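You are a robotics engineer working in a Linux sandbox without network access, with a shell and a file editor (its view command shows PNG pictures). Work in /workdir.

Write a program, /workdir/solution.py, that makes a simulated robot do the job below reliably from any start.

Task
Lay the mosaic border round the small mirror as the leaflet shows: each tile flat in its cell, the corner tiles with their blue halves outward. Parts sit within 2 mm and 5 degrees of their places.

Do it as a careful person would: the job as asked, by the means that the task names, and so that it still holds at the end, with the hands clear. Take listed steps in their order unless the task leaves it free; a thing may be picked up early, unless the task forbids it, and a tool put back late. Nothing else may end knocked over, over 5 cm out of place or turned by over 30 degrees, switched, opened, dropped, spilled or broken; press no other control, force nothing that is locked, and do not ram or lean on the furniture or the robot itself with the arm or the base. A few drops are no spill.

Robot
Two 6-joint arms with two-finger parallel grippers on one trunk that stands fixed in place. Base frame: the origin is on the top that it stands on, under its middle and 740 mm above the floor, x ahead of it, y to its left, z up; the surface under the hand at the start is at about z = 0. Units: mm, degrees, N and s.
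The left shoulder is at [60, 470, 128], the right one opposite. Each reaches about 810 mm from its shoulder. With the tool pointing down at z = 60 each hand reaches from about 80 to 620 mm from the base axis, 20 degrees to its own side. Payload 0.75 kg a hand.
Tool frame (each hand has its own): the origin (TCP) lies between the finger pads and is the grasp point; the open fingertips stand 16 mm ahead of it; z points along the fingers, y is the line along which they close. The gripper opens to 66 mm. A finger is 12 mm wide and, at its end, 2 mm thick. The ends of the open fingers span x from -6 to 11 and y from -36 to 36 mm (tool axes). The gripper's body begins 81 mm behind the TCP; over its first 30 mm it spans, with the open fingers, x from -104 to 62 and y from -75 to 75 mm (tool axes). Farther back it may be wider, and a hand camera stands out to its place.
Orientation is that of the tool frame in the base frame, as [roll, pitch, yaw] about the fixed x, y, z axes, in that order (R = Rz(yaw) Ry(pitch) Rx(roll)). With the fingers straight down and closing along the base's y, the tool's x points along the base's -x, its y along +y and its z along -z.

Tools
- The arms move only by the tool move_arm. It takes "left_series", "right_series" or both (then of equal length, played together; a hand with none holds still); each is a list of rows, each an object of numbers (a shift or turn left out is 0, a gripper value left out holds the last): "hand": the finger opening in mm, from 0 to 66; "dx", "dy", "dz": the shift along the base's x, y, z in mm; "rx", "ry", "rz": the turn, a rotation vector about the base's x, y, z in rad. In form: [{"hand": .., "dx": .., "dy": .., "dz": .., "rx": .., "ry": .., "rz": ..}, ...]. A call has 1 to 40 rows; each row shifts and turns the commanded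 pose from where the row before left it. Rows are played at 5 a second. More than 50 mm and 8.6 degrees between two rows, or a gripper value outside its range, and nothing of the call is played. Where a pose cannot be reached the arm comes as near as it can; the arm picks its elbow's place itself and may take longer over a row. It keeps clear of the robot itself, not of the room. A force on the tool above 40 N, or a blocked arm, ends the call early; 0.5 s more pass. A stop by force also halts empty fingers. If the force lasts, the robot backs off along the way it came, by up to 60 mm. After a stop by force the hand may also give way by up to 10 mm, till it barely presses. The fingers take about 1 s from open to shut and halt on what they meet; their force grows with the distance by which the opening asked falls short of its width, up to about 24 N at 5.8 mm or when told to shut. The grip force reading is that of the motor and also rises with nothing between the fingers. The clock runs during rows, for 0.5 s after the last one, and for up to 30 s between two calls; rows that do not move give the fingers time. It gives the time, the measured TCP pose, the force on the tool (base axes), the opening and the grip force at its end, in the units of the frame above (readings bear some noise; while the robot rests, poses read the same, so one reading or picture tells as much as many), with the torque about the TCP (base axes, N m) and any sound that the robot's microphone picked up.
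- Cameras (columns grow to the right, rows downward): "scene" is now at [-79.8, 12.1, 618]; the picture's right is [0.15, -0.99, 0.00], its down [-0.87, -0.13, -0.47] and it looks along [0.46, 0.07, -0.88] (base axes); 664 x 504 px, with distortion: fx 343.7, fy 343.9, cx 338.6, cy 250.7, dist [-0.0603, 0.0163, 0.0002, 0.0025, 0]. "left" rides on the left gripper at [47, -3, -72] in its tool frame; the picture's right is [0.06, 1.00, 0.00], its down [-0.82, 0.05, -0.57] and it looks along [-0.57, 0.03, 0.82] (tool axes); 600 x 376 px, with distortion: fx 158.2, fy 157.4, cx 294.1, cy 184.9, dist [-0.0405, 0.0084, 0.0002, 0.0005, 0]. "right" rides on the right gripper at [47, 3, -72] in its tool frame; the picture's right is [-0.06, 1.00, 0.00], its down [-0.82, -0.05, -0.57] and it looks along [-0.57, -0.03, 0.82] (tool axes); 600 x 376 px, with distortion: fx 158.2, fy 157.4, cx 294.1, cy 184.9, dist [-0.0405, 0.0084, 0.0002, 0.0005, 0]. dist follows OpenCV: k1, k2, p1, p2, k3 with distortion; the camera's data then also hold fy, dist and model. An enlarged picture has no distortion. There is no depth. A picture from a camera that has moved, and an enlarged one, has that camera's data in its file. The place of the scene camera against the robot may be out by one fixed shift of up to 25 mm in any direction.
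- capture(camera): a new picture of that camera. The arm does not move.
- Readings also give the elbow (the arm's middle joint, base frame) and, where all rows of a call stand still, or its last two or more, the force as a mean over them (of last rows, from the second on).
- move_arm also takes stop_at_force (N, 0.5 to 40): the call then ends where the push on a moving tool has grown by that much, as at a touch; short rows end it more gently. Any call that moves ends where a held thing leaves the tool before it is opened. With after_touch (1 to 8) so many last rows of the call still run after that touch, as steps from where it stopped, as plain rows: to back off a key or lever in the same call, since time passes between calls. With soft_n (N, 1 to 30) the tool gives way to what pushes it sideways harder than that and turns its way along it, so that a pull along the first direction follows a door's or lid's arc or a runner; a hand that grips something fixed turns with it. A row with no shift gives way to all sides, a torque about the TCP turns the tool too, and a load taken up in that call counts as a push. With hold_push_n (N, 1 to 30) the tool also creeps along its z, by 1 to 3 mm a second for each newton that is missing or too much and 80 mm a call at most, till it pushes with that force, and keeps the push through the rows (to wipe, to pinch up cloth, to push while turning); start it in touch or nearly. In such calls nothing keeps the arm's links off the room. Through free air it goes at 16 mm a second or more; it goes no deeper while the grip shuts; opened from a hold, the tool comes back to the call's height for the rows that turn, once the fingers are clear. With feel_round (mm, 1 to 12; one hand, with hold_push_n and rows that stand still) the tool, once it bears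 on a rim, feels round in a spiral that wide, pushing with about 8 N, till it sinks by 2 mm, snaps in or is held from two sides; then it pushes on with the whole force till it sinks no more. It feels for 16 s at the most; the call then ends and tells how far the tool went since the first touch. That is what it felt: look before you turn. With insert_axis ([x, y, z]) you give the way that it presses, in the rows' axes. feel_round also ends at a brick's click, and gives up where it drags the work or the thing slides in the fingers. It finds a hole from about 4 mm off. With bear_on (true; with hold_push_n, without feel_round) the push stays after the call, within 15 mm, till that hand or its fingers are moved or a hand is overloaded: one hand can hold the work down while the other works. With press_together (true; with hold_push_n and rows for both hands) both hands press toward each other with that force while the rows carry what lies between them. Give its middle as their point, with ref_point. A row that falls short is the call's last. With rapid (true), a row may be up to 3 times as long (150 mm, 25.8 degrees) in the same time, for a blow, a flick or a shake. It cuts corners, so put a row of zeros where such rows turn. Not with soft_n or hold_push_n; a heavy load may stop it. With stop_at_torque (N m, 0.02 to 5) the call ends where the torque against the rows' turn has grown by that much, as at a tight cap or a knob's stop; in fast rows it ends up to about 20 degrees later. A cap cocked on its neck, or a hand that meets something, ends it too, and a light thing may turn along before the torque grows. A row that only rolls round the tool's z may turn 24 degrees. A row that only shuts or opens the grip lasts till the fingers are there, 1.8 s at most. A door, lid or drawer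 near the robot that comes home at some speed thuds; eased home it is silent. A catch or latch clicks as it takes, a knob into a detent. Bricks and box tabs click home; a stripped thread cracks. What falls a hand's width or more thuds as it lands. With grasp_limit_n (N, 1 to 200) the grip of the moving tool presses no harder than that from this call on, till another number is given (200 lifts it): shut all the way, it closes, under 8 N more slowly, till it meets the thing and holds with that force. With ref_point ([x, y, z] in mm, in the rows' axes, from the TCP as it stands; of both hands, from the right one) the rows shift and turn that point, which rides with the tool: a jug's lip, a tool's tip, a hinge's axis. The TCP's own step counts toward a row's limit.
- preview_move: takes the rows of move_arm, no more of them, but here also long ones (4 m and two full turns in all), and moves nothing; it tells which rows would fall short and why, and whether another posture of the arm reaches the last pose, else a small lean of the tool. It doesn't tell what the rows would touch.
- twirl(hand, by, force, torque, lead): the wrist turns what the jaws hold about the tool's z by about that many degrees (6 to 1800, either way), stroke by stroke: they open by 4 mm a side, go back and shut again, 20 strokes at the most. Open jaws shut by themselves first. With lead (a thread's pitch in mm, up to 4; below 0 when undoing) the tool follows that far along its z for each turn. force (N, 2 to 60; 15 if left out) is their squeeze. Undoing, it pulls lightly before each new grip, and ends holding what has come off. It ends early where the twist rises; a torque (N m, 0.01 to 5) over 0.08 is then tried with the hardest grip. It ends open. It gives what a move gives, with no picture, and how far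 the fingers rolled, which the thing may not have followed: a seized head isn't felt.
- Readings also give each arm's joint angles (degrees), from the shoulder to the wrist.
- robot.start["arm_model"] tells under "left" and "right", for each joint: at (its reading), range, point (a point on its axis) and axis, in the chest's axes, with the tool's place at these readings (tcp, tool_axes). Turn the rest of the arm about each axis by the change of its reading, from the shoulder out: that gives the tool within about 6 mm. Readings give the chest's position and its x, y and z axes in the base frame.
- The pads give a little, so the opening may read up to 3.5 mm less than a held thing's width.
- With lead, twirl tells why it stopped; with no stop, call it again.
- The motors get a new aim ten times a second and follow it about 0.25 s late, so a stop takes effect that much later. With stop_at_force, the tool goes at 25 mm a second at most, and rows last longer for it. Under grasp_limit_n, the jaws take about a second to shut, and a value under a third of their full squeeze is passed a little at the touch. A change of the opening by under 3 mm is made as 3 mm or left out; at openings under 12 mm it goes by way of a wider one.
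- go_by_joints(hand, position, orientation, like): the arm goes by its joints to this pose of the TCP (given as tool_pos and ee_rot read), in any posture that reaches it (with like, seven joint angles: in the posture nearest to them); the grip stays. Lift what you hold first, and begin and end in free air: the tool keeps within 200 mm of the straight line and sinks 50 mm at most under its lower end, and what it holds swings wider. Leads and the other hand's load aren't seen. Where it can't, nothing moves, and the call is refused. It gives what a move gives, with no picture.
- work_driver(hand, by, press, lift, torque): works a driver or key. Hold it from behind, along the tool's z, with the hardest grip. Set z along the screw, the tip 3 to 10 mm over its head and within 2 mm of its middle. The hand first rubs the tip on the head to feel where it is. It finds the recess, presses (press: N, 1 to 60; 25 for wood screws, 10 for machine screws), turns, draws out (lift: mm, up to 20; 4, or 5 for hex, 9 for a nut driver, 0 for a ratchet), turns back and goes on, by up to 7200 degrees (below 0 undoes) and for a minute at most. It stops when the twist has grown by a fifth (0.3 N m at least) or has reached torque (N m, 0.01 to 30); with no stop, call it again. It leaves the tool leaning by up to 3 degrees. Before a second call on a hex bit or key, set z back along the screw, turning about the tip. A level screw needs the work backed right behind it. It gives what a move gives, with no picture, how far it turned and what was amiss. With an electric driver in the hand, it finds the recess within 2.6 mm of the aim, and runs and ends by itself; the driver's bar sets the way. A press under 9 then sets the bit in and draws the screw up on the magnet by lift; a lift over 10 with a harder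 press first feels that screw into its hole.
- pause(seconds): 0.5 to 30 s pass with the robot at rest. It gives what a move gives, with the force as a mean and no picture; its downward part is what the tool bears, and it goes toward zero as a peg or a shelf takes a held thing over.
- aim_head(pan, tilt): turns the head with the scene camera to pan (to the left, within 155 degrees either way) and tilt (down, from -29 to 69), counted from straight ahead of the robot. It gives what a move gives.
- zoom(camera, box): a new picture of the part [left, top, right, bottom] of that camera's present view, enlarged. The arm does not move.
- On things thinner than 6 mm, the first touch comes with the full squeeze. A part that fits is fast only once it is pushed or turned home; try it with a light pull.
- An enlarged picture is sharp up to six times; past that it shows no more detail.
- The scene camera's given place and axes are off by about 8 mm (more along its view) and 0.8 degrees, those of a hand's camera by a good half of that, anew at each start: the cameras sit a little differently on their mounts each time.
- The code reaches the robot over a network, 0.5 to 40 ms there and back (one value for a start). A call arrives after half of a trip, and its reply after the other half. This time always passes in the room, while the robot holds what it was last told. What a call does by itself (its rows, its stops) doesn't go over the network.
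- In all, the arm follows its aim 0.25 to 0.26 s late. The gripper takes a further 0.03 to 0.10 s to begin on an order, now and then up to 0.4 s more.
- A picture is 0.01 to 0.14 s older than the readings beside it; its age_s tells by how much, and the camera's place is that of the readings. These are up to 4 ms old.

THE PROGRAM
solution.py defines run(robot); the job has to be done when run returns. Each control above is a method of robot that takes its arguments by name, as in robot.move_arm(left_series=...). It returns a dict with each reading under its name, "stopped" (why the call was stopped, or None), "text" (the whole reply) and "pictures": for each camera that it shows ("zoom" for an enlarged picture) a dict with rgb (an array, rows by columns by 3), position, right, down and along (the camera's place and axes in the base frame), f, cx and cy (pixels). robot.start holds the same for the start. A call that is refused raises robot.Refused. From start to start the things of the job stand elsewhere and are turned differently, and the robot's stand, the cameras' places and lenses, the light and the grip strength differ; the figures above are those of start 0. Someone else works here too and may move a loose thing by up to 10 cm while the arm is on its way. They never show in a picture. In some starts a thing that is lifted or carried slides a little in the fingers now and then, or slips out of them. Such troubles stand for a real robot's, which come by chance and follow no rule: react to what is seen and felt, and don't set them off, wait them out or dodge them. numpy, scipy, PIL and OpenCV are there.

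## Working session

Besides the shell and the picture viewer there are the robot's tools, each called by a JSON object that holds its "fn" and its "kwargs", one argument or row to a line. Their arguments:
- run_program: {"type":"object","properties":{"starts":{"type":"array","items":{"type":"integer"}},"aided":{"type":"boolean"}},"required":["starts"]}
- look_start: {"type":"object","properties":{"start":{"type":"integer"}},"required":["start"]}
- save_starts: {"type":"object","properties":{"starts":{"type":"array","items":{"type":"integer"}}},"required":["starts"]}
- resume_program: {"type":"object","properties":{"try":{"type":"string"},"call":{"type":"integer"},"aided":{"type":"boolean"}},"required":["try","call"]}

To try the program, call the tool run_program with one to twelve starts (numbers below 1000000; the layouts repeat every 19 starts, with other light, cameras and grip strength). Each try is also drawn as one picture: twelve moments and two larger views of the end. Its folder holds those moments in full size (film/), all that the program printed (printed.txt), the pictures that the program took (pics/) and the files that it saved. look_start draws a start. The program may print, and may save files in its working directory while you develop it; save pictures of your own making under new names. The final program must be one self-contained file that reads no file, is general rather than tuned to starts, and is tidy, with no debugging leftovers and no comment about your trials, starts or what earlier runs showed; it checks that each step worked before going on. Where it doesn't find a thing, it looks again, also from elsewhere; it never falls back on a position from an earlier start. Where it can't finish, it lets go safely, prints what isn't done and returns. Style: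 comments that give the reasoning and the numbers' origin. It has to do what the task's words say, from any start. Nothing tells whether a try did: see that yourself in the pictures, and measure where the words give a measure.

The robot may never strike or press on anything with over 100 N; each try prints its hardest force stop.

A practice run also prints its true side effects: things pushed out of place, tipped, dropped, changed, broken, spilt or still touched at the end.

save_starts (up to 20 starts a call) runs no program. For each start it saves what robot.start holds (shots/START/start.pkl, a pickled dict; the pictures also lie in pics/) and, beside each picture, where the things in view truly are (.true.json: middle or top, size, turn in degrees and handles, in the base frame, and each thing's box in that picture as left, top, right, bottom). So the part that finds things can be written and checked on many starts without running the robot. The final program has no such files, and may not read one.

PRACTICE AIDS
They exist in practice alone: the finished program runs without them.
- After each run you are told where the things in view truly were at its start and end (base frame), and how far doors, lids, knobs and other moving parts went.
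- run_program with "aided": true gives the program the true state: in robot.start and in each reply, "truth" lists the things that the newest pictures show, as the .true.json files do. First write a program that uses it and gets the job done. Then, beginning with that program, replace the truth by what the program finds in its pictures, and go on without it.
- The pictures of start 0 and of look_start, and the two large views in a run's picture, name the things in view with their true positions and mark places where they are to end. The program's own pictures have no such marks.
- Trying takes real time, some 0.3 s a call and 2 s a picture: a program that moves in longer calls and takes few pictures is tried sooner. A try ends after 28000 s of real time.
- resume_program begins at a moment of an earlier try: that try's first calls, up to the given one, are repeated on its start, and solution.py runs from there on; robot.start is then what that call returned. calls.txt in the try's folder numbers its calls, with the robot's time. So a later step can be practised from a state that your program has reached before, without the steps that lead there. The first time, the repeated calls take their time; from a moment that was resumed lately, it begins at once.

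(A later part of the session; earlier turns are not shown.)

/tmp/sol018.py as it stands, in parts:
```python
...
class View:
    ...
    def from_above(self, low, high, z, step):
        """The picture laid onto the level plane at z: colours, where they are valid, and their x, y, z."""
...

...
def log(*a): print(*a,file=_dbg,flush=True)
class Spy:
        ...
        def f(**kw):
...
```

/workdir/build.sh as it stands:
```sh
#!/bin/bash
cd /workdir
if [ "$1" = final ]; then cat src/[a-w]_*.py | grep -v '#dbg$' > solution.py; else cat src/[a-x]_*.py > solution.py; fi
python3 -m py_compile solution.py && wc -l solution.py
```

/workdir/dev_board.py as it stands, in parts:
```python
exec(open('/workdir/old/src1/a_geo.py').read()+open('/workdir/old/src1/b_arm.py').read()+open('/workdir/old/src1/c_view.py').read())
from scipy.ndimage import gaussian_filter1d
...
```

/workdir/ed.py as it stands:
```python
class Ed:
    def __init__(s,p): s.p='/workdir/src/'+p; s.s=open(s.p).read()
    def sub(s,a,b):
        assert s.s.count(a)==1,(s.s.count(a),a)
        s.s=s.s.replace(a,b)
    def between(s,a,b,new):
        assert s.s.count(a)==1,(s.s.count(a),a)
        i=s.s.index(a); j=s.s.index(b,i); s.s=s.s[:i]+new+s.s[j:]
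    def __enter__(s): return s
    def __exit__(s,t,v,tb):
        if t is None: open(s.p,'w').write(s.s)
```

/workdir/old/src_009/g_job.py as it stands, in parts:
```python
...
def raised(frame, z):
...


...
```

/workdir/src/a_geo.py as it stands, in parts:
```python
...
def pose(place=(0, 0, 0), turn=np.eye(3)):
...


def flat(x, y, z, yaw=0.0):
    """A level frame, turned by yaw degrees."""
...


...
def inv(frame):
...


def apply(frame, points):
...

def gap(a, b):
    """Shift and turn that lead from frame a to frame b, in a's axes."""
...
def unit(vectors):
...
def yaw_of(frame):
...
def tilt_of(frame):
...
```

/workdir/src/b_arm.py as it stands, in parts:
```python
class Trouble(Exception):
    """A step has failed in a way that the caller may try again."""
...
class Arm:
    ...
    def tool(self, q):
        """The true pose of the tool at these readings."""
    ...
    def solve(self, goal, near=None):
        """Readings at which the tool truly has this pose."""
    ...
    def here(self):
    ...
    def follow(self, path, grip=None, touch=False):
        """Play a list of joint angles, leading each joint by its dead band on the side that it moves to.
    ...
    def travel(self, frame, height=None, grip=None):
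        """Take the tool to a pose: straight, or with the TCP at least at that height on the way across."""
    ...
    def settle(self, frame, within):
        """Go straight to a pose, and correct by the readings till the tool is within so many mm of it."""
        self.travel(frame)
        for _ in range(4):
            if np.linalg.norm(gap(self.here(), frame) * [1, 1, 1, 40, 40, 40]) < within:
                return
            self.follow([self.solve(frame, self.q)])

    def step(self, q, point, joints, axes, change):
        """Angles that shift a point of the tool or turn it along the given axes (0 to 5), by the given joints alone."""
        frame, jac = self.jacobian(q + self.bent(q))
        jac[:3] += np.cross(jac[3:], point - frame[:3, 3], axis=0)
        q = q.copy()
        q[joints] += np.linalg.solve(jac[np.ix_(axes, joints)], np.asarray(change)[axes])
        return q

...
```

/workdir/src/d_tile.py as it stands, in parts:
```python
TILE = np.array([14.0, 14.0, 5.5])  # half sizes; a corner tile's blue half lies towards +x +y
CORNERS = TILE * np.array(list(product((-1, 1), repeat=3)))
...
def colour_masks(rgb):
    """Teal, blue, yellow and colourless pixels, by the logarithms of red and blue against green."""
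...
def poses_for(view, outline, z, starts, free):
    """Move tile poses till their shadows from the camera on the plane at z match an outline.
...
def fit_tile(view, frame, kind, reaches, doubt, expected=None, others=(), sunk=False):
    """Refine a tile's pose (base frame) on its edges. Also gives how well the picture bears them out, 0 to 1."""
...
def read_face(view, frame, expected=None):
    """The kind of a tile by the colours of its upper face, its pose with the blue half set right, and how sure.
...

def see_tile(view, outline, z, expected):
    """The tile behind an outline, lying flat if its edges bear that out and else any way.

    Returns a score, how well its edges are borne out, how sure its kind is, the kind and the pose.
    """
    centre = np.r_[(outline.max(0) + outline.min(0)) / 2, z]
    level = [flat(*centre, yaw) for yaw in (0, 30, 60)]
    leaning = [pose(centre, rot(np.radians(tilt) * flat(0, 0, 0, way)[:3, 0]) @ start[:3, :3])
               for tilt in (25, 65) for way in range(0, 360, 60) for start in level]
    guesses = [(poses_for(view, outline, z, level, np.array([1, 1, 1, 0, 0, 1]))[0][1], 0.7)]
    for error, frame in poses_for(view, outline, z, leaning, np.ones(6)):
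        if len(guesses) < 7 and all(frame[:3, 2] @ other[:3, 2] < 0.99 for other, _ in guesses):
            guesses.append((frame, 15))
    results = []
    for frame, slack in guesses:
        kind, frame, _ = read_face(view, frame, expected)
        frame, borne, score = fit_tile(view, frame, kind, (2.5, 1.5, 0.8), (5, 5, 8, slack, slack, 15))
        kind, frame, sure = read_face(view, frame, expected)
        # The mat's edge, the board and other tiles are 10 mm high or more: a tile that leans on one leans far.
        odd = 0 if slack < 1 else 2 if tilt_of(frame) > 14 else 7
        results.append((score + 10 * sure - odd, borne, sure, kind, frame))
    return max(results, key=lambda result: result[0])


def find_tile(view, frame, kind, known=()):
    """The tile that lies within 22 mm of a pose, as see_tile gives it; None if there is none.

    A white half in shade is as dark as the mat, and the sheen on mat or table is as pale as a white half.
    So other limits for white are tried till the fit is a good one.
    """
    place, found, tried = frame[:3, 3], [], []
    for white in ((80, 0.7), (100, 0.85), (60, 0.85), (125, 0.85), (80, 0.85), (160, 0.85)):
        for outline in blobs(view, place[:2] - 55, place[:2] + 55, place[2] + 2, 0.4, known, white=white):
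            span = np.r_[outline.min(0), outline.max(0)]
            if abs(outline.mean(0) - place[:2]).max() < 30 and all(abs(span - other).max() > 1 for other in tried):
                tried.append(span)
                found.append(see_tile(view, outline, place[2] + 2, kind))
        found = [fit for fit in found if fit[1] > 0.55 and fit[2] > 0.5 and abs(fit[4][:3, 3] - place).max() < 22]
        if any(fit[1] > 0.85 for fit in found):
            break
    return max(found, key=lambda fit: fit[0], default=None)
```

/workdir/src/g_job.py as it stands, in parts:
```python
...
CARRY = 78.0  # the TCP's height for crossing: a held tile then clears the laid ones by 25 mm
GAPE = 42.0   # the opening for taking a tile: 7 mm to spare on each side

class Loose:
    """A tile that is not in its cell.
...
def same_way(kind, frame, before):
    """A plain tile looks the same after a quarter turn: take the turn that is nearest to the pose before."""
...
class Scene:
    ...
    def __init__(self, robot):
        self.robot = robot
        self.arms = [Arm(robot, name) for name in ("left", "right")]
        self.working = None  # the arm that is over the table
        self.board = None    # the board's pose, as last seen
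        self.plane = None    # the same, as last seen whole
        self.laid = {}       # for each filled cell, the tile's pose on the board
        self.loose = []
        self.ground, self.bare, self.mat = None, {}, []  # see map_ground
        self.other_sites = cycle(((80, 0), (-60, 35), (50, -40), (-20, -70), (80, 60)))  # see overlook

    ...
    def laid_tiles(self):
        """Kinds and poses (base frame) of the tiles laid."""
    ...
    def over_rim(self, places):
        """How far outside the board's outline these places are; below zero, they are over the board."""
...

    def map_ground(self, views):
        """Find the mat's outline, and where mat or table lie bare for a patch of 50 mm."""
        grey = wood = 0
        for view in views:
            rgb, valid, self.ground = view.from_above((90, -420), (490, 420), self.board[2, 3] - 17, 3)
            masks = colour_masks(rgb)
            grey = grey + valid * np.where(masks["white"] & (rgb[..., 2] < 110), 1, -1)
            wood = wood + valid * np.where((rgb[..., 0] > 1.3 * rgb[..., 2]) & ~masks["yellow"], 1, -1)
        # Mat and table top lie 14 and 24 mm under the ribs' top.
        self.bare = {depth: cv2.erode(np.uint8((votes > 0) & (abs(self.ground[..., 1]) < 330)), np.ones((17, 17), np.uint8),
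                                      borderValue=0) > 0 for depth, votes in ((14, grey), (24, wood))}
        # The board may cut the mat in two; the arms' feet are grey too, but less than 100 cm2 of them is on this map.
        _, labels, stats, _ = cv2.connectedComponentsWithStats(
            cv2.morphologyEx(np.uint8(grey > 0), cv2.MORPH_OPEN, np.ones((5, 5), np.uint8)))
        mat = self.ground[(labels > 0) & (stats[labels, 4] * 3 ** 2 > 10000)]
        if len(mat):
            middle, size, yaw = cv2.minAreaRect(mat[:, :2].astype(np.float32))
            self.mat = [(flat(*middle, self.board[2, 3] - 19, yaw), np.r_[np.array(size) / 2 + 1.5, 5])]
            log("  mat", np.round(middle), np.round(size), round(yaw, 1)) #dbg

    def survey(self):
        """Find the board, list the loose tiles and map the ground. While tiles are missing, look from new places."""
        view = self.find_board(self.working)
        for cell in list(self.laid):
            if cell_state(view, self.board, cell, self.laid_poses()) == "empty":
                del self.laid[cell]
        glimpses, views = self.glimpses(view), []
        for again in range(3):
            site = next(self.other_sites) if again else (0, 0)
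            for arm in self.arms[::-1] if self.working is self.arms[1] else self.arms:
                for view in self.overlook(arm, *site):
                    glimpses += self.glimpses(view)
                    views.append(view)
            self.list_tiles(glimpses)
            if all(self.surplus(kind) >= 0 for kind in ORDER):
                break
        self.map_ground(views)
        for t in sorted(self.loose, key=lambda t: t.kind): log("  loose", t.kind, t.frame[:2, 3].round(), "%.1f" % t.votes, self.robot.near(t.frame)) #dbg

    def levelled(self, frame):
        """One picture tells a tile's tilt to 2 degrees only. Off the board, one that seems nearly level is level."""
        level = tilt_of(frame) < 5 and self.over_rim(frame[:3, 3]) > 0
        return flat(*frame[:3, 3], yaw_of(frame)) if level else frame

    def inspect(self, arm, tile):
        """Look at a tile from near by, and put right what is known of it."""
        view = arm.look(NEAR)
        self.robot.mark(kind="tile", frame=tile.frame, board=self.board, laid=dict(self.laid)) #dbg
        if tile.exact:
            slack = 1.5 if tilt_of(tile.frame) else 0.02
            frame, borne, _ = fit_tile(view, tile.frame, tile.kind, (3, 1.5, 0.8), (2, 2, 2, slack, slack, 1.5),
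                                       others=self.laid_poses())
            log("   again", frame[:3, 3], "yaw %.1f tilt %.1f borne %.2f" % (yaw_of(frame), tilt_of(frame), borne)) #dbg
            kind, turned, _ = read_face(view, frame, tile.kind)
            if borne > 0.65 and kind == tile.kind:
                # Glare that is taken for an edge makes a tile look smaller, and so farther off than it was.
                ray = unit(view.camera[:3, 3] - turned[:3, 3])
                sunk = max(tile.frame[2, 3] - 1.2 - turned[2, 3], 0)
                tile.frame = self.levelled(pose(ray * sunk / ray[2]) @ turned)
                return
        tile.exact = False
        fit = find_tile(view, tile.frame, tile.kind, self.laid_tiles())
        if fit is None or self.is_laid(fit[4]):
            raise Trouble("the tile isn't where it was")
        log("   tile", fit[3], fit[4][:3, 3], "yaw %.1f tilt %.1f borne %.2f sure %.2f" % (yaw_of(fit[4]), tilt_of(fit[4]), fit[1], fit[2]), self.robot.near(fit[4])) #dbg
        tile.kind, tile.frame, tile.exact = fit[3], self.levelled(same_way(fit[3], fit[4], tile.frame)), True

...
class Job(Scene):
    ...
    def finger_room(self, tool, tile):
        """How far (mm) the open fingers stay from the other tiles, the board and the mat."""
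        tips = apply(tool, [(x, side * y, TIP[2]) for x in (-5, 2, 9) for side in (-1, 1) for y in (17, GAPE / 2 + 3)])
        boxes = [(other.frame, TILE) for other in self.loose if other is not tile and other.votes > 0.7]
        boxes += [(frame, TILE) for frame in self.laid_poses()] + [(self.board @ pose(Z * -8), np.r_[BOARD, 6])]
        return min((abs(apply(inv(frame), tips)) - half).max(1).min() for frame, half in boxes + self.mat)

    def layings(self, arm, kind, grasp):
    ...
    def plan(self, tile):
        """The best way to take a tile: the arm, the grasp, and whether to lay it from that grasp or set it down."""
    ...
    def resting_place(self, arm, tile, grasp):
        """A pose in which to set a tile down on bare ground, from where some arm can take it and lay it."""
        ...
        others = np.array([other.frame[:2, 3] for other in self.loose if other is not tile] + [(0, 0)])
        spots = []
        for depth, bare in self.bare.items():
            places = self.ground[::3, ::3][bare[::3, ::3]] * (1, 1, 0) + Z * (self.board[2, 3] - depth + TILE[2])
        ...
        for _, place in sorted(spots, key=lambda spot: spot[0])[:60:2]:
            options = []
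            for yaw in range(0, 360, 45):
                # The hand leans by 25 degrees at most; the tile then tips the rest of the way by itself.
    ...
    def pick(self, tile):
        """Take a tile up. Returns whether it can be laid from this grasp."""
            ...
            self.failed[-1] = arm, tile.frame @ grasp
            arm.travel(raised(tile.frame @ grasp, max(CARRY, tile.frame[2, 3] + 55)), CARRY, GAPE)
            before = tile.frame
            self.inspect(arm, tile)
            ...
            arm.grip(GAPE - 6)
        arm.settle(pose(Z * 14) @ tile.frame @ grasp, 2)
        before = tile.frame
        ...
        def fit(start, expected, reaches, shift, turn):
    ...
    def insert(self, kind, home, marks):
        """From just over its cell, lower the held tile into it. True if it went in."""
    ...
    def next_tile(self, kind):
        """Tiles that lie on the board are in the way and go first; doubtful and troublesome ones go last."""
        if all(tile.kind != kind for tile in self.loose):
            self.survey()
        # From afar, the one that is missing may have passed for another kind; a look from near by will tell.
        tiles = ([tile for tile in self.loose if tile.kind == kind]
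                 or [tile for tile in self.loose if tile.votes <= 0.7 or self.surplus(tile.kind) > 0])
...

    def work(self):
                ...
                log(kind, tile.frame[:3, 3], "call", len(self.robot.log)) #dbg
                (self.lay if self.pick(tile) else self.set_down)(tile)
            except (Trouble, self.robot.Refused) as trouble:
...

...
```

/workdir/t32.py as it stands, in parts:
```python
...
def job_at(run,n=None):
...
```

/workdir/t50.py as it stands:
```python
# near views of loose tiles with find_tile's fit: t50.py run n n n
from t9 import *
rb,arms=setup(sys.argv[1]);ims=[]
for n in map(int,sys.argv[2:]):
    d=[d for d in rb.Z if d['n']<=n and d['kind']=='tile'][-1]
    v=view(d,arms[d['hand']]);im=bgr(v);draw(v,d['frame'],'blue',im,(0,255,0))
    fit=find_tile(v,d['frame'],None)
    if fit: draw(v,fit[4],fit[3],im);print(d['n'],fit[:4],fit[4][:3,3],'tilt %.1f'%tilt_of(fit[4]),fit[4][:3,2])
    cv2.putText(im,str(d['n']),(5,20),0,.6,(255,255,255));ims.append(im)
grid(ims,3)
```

View /tmp/a.png

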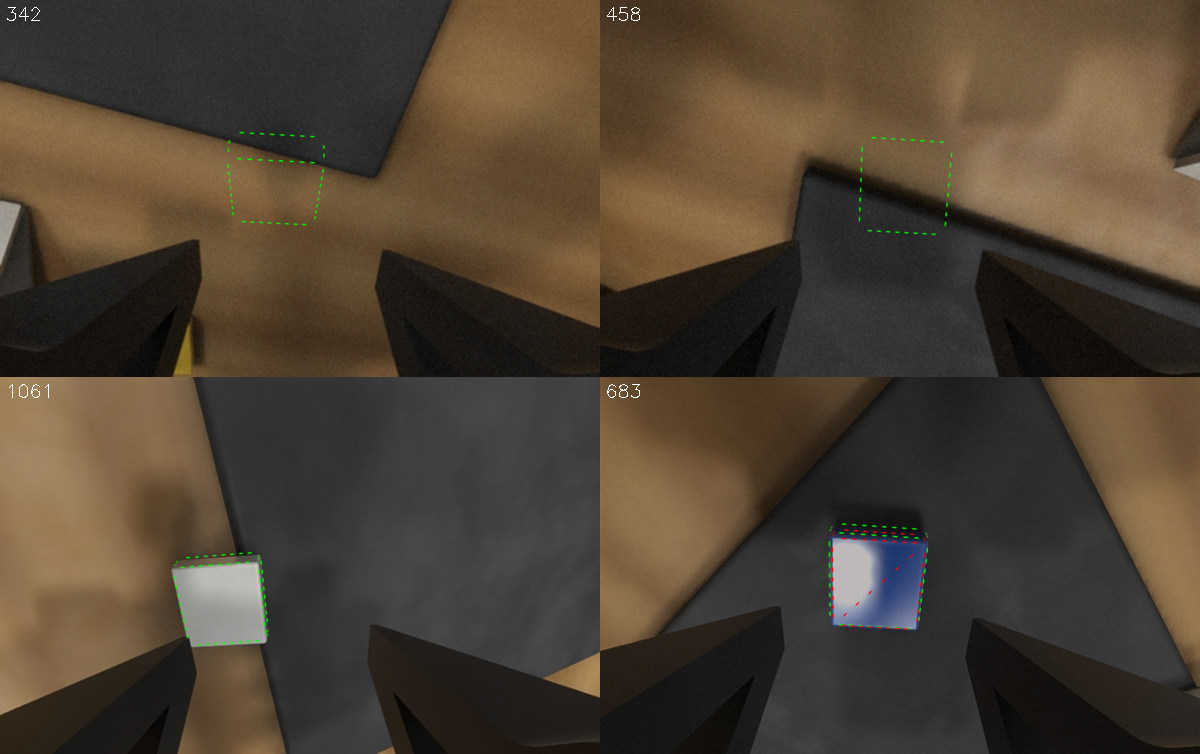

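```bash
cd /workdir && cat > /tmp/e3.py <<'EOF'
import sys; sys.path.insert(0,'/workdir')
from ed import Ed
with Ed('b_arm.py') as e:
    e.between('''        self.travel(frame)
        for _ in range(4):''','''    def step(''','''        self.travel(frame)
        for steps in range(5):
            miss = np.linalg.norm(gap(self.here(), frame) * [1, 1, 1, 40, 40, 40])
            if miss < (within if steps < 4 else 4):
                return
            if steps < 4:
                self.follow([self.solve(frame, self.q)])
        raise Trouble("the hand doesn't get to its place")

''')
with Ed('d_tile.py') as e:
    e.sub('def see_tile(view, outline, z, expected):','def see_tile(view, outline, z, expected, afloat):')
    e.sub('''        odd = 0 if slack < 1 else 2 if tilt_of(frame) > 14 else 7
''','''        odd = 0 if slack < 1 else 2 if tilt_of(frame) > 14 else 7
        # A dark side is lost against the mat; the pose that then fits best would be sunk in the mat or afloat.
        odd += 2 * max(abs(afloat(frame) + 1) - 3.5, 0)
''')
    e.sub('def find_tile(view, frame, kind, known=()):','def find_tile(view, frame, kind, known=(), afloat=lambda frame: 0):')
    e.sub('place[2] + 2, kind))','place[2] + 2, kind, afloat))')
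with Ed('g_job.py') as e:
    e.sub('''        self.ground, self.bare, self.mat = None, {}, []  # see map_ground
''','''        self.mat = self.mat_size = None  # the frame of the mat's top, and its half sizes
        self.bare = None                 # places on mat or table with room for a tile
''')
    e.between('''    def map_ground(self, views):''','''    def survey(self):''','''    def map_ground(self, views):
        """Find the mat, and where it or the table lies bare."""
        # The board's ribs stand 14.5 mm over the mat; a board that tips over the mat's edge is lower.
        top = self.board[2, 3] - 14.5 + tilt_of(self.board) / 2
        grey = wood = 0
        for view in views:
            rgb, valid, places = view.from_above((90, -420), (490, 420), top - 3, 3)
            masks = colour_masks(rgb)
            grey = grey + valid * np.where(masks["white"] & (rgb[..., 2] < 110), 1, -1)
            wood = wood + valid * np.where((rgb[..., 0] > 1.3 * rgb[..., 2]) & ~masks["yellow"], 1, -1)
        # The board may cut the mat in two. The arms' feet are grey too, but under 100 cm2 of them is on this map.
        _, labels, stats, _ = cv2.connectedComponentsWithStats(
            cv2.morphologyEx(np.uint8(grey > 0), cv2.MORPH_OPEN, np.ones((5, 5), np.uint8)))
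        mat = places[(labels > 0) & (stats[labels, 4] * 3 ** 2 > 10000)]
        if len(mat) == 0:
            raise Trouble("the mat can't be made out")
        middle, size, yaw = cv2.minAreaRect(mat[:, :2].astype(np.float32))
        self.mat, self.mat_size = flat(*middle, top, yaw), np.array(size) / 2
        log("  mat", np.round(middle), np.round(size), round(yaw, 1), "top %.1f" % top) #dbg
        self.bare = []
        for votes, z in ((grey, top), (wood, top - MAT)):
            patches = cv2.erode(np.uint8(votes > 0), np.ones((17, 17), np.uint8), borderValue=0) > 0  # of 50 mm
            self.bare += [(x, y, z) for x, y, _ in places[::3, ::3][patches[::3, ::3]] if abs(y) < 305]

    def afloat(self, frame):
        """How far a tile in this pose would be over the mat or the table; below zero, it would be sunk in it."""
        if self.over_rim(frame[:3, 3]) < 0:
            return 0.0
        feet = apply(inv(self.mat) @ frame, CORNERS if tilt_of(frame) > 5 else [-Z * TILE[2]])
        outside = (abs(feet[:, :2]) - self.mat_size).max(1)
        # The mat's outline is known to 3 mm.
        return min(((feet[:, 2] + MAT * (outside > doubt)).min() for doubt in (-3, 3)), key=abs)

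''')
    e.sub('''GAPE = 42.0 ''','''MAT = 10.0    # the mat's thickness
GAPE = 42.0 ''')
    e.between('''    def levelled(self, frame):''','''    def inspect(''','''    def at_rest(self, view, frame, lowest=-np.inf):
        """A loose tile's pose from one picture, put right by what is known of how tiles rest."""
        # Glare that is taken for an edge makes a tile look smaller, and so farther off than it is.
        ray = unit(view.camera[:3, 3] - frame[:3, 3])
        frame = pose(ray * max(lowest - frame[2, 3], -2 - self.afloat(frame), 0) / ray[2]) @ frame
        # One picture tells a tile's tilt to 2 degrees only. Off the board, one that seems nearly level is level.
        level = tilt_of(frame) < 5 and self.over_rim(frame[:3, 3]) > 0
        return flat(*frame[:3, 3], yaw_of(frame)) if level else frame

''')
    e.between('''                # Glare that is taken for an edge makes a tile look smaller, and so farther off than it was.''','''                return
        tile.exact = False''','''                tile.frame = self.at_rest(view, turned, tile.frame[2, 3] - 1.2)
''')
    e.sub('''find_tile(view, tile.frame, tile.kind, self.laid_tiles())''','''find_tile(view, tile.frame, tile.kind, self.laid_tiles(), self.afloat)''')
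    e.sub('''self.levelled(same_way(fit[3], fit[4], tile.frame))''','''self.at_rest(view, same_way(fit[3], fit[4], tile.frame))''')
    e.sub('''        """How far (mm) the open fingers stay from the other tiles, the board and the mat."""''','''        """How far (mm) the open fingers stay from the other tiles, the board, the mat and the table."""''')
    e.sub('''        return min((abs(apply(inv(frame), tips)) - half).max(1).min() for frame, half in boxes + self.mat)
''','''        # To graze the mat's edge or the table does no harm, so these count as 4 and 2 mm lower than they are.
        boxes += [(self.mat @ pose(Z * (-4 - 5)), np.r_[self.mat_size - 1.5, 5]),
                  (self.mat @ pose(Z * (-MAT - 2 - 5)), np.array([1000, 1000, 5]))]
        return min((abs(apply(inv(frame), tips)) - half).max(1).min() for frame, half in boxes)
''')
    e.between('''        spots = []
        for depth, bare in self.bare.items():''','''            options = []
            for yaw in range(0, 360, 45):''','''        places = np.reshape(self.bare, (-1, 3)) + Z * TILE[2]
        reach = {a: np.linalg.norm((places - a.shoulder)[:, :2], axis=1) for a in self.arms}
        room = np.minimum(np.linalg.norm(places[:, None, :2] - others, axis=2).min(1) - 14, self.over_rim(places))
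        farthest = np.maximum(reach[arm], np.min([reach[a] for a in helpers], axis=0))
        # Between 300 and 520 mm from its shoulder, a hand can turn freely.
        costs = (np.linalg.norm(places - tile.frame[:3, 3], axis=1) / 200 + np.maximum(45 - room, 0) / 4
                 + np.maximum(farthest - 520, 0) / 15 + np.maximum(300 - reach[arm], 0) / 15)
        for place in places[room > 28][costs[room > 28].argsort()[:60:2]]:
''')
    e.sub('''            arm.travel(raised(tile.frame @ grasp, max(CARRY, tile.frame[2, 3] + 55)), CARRY, GAPE)
''','''            # Drawn back along its fingers, the hand sees the tile between them however it leans.
            arm.travel(raised(tile.frame @ grasp @ pose(Z * -45), CARRY), CARRY, GAPE)
''')
    e.sub('''arm.settle(pose(Z * 14) @ tile.frame @ grasp, 2)''','''arm.settle(tile.frame @ grasp @ pose(Z * -14), 2)''')
    e.sub('''        """Tiles that lie on the board are in the way and go first; doubtful and troublesome ones go last."""
''','''        """Tiles that lie on the board are in the way and go first; doubtful and troublesome ones go last."""
        for tile in self.loose:
            if tile.exact and self.over_rim(tile.frame[:3, 3]) < 0:
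                return tile
''')
    e.sub('''(self.lay if self.pick(tile) else self.set_down)(tile)''','''(self.lay if self.pick(tile) and tile.kind == kind else self.set_down)(tile)''')
EOF
python3 /tmp/e3.py && ./build.sh && cat > t52.py <<'EOF'
# re-fit all first inspections with/without the ground prior
from t32 import *
import os,io,contextlib
def one(run):
    rb,job=job_at(run,120);arms={a.name:a for a in job.arms}
    first=[d['n'] for d in rb.Z if d['kind']=='tile'][0];cal=[d['n'] for d in rb.L if 'cal' in d][0]
    job.board=[d for d in rb.Z if d['kind']=='tile'][0]['board']
    with contextlib.redirect_stdout(io.StringIO()): job.map_ground([view(d,arms[d['hand']]) for d in rb.Z if cal<d['n']<first and d['kind']=='survey'][:6])
    out=[];n=0
    for d in rb.Z:
        if d['kind']!='tile':continue
        v=view(d,arms[d['hand']])
        if v.arm.tool(v.q)[2,3]<65: continue
        job.board=d['board'];job.laid=d['laid'];n+=1
        a=find_tile(v,d['frame'],None,job.laid_tiles())
        if a is None or abs(job.afloat(a[4])+1)<3.5: continue
        b=find_tile(v,d['frame'],None,job.laid_tiles(),job.afloat)
        T=[t for t in d.get('truth') or [] if 'tile' in t['name'] and np.hypot(*(t['centre'][:2]-d['frame'][:2,3]))<15]
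        s=lambda f:'none' if f is None else '%s tilt %2.0f afloat %5.1f borne %.2f'%(f[3],tilt_of(f[4]),job.afloat(f[4]),f[1])
        out.append('  %d %s -> %s | true %s'%(d['n'],s(a),s(b),[(t['name'][:5],t['tilt']) for t in T]))
    return '\n'.join(['%s %d'%(run,n)]+out)
if __name__=='__main__':
    from multiprocessing import Pool
    for s in Pool(2).map(one,sorted(r for r in os.listdir('runs') if r[:3]>='017' and os.path.exists(f'runs/{r}/log.pkl'))): print(s)
EOF
time python3 t52.py
```

```text
1683 solution.py
017_start10 33
  607 blue tilt 28 afloat  -8.2 borne 0.75 -> blue tilt  2 afloat  -0.5 borne 0.84 | true [('blue ', 0)]
  749 blue tilt 22 afloat -10.3 borne 0.83 -> blue tilt  1 afloat  -7.4 borne 0.72 | true [('blue ', 0)]
017_start12 20
017_start18 38
017_start2 32
  700 blue tilt  1 afloat -10.8 borne 0.88 -> blue tilt 15 afloat  -5.8 borne 0.82 | true [('blue ', 0)]
  796 blue tilt  1 afloat  -6.4 borne 0.79 -> blue tilt  1 afloat  -6.4 borne 0.79 | true [('blue ', 0)]
017_start4 23
  691 corner tilt 16 afloat  -6.5 borne 0.66 -> corner tilt 16 afloat  -6.5 borne 0.66 | true [('blue ', 0)]
017_start6 29
018_start11 23
018_start13 41
  267 corner tilt 31 afloat   2.6 borne 0.98 -> corner tilt 31 afloat   2.6 borne 0.98 | true [('two-c', 33)]
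  365 corner tilt 30 afloat   2.6 borne 0.98 -> corner tilt 30 afloat   2.6 borne 0.98 | true [('two-c', 33)]
018_start14 28
  374 yellow tilt 49 afloat -18.7 borne 0.64 -> yellow tilt 20 afloat -10.9 borne 0.66 | true [('yello', 0)]
018_start18 25
018_start8 23
018_start9 24
  368 teal tilt 23 afloat  -9.6 borne 0.79 -> teal tilt 18 afloat  -5.4 borne 0.69 | true [('teal ', 17)]
020_start11 22
020_start13 54
020_start15 49
  676 blue tilt 25 afloat -12.9 borne 0.88 -> blue tilt  1 afloat  -4.8 borne 0.72 | true []
  733 blue tilt 22 afloat -12.5 borne 0.86 -> blue tilt  0 afloat  -5.2 borne 0.68 | true []
  741 blue tilt  0 afloat   7.2 borne 0.82 -> blue tilt 23 afloat  -1.9 borne 0.84 | true [('blue ', 24)]
  764 blue tilt 23 afloat -12.9 borne 0.86 -> blue tilt  1 afloat  -4.4 borne 0.75 | true []
  790 blue tilt  0 afloat  -4.7 borne 0.72 -> blue tilt  0 afloat  -4.7 borne 0.72 | true []
  918 blue tilt 31 afloat  -5.0 borne 0.93 -> blue tilt 31 afloat  -5.0 borne 0.93 | true [('blue ', 24)]
020_start16 29
  574 blue tilt 23 afloat  -7.7 borne 0.77 -> blue tilt  1 afloat  -3.3 borne 0.68 | true [('blue ', 0)]
  576 blue tilt  1 afloat  -6.8 borne 0.74 -> blue tilt  1 afloat  -6.8 borne 0.74 | true [('blue ', 0)]
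  578 blue tilt 60 afloat -14.7 borne 0.73 -> blue tilt 10 afloat  -4.6 borne 0.62 | true [('blue ', 0)]
  661 blue tilt  1 afloat  -7.9 borne 0.81 -> blue tilt  1 afloat  -7.9 borne 0.81 | true [('blue ', 0)]
020_start17 27
  683 corner tilt  0 afloat  -6.0 borne 0.68 -> corner tilt  0 afloat  -6.0 borne 0.68 | true [('blue ', 0)]
real	0m42.656s
user	1m13.522s
sys	0m2.946s
```

```bash
cd /workdir && cat > /tmp/e4.py <<'EOF'
import sys; sys.path.insert(0,'/workdir')
from ed import Ed
with Ed('d_tile.py') as e:
    e.between('''    guesses = [(poses_for(view, outline, z, level''','''        kind, frame, sure = read_face(view, frame, expected)
        # The mat's''','''    lying = poses_for(view, outline, z, level, np.array([1, 1, 1, 0, 0, 1]))[0][1]
    guesses = [(lying, 8, 0.7), (nearer(view, lying, -afloat(lying)), 0.5, 0.7)]
    for _, frame in poses_for(view, outline, z, leaning, np.ones(6)):
        if len(guesses) < 8 and all(frame[:3, 2] @ other[:3, 2] < 0.99 for other, _, _ in guesses):
            guesses.append((frame, 8, 15))
    results = []
    for frame, depth, slack in guesses:
        kind, frame, _ = read_face(view, frame, expected)
        frame, borne, score = fit_tile(view, frame, kind, (2.5, 1.5, 0.8), (5, 5, depth, slack, slack, 15))
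''')
    e.sub('''def see_tile(''','''def nearer(view, frame, rise):
    """A pose moved along the line of sight till it is higher by so much."""
    ray = view.camera[:3, 3] - frame[:3, 3]
    return pose(ray * rise / ray[2]) @ frame


def see_tile(''')
with Ed('g_job.py') as e:
    e.sub('''        ray = unit(view.camera[:3, 3] - frame[:3, 3])
        frame = pose(ray * max(lowest - frame[2, 3], -2 - self.afloat(frame), 0) / ray[2]) @ frame
''','''        frame = nearer(view, frame, max(lowest - frame[2, 3], -2 - self.afloat(frame), 0))
''')
EOF
python3 /tmp/e4.py && ./build.sh && python3 t52.py | grep -v "^0"; python3 t50.py 017_start2 700 796; cp /tmp/a.png /tmp/b.png; python3 t50.py 017_start4 691; cp /tmp/a.png /tmp/c.png; python3 t50.py 018_start14 374; cp /tmp/a.png /tmp/d.png;python3 t50.py 020_start16 576 578; python3 -c "
import cv2,numpy as np
R=cv2.imread
cv2.imwrite('/tmp/a.png',np.vstack([np.hstack([R('/tmp/b.png'),R('/tmp/c.png')]),np.hstack([R('/tmp/d.png'),R('/tmp/a.png')])]))"
```

```text
1689 solution.py
  607 blue tilt 28 afloat  -8.2 borne 0.75 -> blue tilt  0 afloat  -0.2 borne 0.84 | true [('blue ', 0)]
  700 blue tilt  1 afloat -10.8 borne 0.88 -> blue tilt  0 afloat  -2.1 borne 0.85 | true [('blue ', 0)]
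  796 blue tilt  1 afloat  -6.4 borne 0.79 -> blue tilt  1 afloat  -2.6 borne 0.86 | true [('blue ', 0)]
  267 corner tilt 31 afloat   2.6 borne 0.98 -> corner tilt 31 afloat   2.6 borne 0.98 | true [('two-c', 33)]
  365 corner tilt 30 afloat   2.6 borne 0.98 -> corner tilt 30 afloat   2.6 borne 0.98 | true [('two-c', 33)]
  374 yellow tilt 49 afloat -18.7 borne 0.64 -> yellow tilt  1 afloat   0.0 borne 0.97 | true [('yello', 0)]
  368 teal tilt 23 afloat  -9.6 borne 0.79 -> teal tilt 18 afloat  -5.4 borne 0.69 | true [('teal ', 17)]
  676 blue tilt 25 afloat -12.9 borne 0.88 -> blue tilt  1 afloat  -1.2 borne 0.70 | true []
  733 blue tilt 22 afloat -12.5 borne 0.86 -> blue tilt  1 afloat  -0.7 borne 0.76 | true []
  741 blue tilt  0 afloat   7.2 borne 0.82 -> blue tilt 23 afloat  -1.9 borne 0.84 | true [('blue ', 24)]
  764 blue tilt 23 afloat -12.9 borne 0.86 -> blue tilt  1 afloat  -4.4 borne 0.75 | true []
  918 blue tilt 31 afloat  -5.0 borne 0.93 -> blue tilt 31 afloat  -5.0 borne 0.93 | true [('blue ', 24)]
700 (np.float64(27.400978464962606), np.float64(0.8751122049779316), np.float64(0.84375), 'blue') [ 436.17 -115.59    6.59] tilt 1.2 [0.02 0.   1.  ]
796 (np.float64(26.40618277354052), np.float64(0.7934826603539684), np.float64(1.0), 'blue') [182.32   3.15   0.94] tilt 1.3 [-0.01  0.02  1.  ]
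691 (np.float64(28.264095781364627), np.float64(0.7678528261998455), np.float64(0.7678571428571428), 'corner') [ 450.5  -211.58   11.88] tilt 0.7 [0.01 0.   1.  ]
374 (np.float64(18.57216427233824), np.float64(0.6417102883288652), np.float64(0.90625), 'yellow') [445.07 258.93   0.61] tilt 48.6 [ 0.61 -0.44  0.66]
576 (np.float64(30.838726912515398), np.float64(0.9110446264509571), np.float64(1.0), 'blue') [231.78 194.45  15.51] tilt 0.7 [-0.01  0.    1.  ]
578 (np.float64(31.54102588710601), np.float64(0.9393837841346508), np.float64(1.0), 'blue') [231.15 194.32  14.16] tilt 0.2 [-0. -0.  1.]
```

View /tmp/a.png

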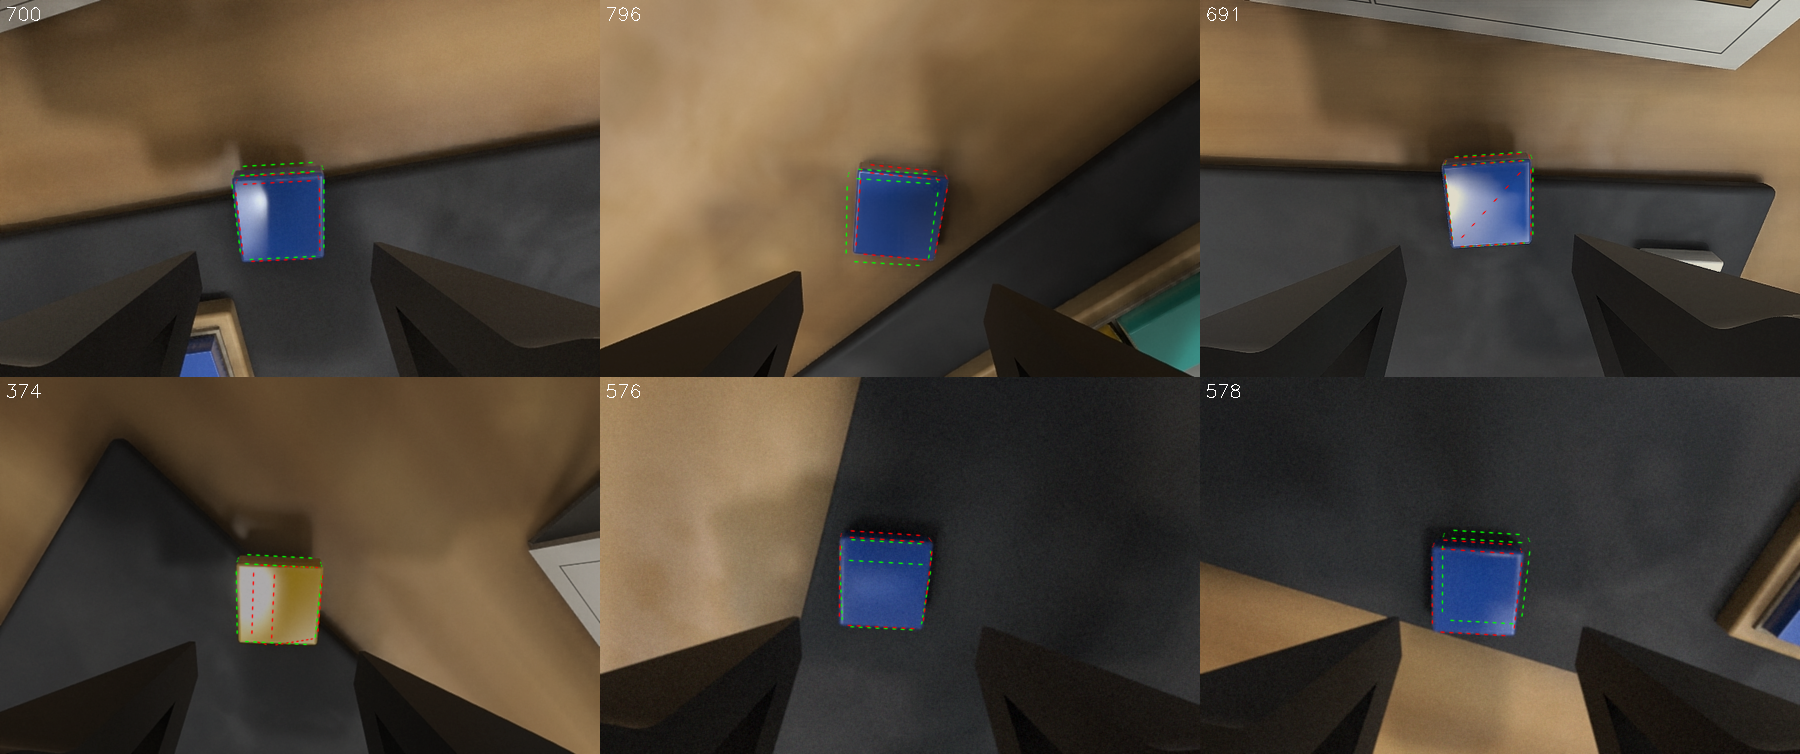

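```bash
cd /workdir && python3 - <<'EOF'
from t32 import *
rb,job=job_at('020_start15',120);arms={a.name:a for a in job.arms}
first=[d['n'] for d in rb.Z if d['kind']=='tile'][0];cal=[d['n'] for d in rb.L if 'cal' in d][0]
job.map_ground([view(d,arms[d['hand']]) for d in rb.Z if cal<d['n']<first and d['kind']=='survey'][:6])
seen=[]
for d in rb.Z:
    if d['kind']=='tile' and tilt_of(d['frame'])>15 and all(np.linalg.norm(d['frame'][:3,3]-s)>15 for s in seen):
        seen.append(d['frame'][:3,3]);t=Loose('blue',d['frame'],3);job.loose=[t];print(d['frame'][:3,3],tilt_of(d['frame']));a,g,_=job.plan(t);print('   room %.1f side %.0f'%(job.finger_room(t.frame@g,t),np.degrees(np.arcsin((t.frame@g)[2,1]))),job.resting_place(a,t,g)[:3,3])
EOF
```

```text
  mat [334.   5.] [650. 239.] 89.5 top 11.3
[263.79 340.92  13.09] 23.595616235586046
  plan left 4.3 False tool yaw -81 tilt 5
   room 6.3 side -3 [306.   291.    16.76]
[ 203.47 -265.86   12.98] 21.782227987134075
  plan right 4.1 False tool yaw 37 tilt 15
   room 6.6 side -13 [ 243.   -231.     16.76]
[349.   335.92  14.26] 32.36957855886812
  plan left 4.7 False tool yaw -105 tilt 14
   room 5.0 side 9 [351.   291.    16.76]
[201.78 256.61  10.42] 24.83782221924419
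  plan left 4.3 False tool yaw 16 tilt 5
   room 3.0 side 0 [252.   237.    16.76]
[ 346.98 -285.35   10.32] 25.25672377651752
  plan right 13.0 False tool yaw 171 tilt 6
   room 0.0 side -3 [ 306.   -285.     16.76]
```

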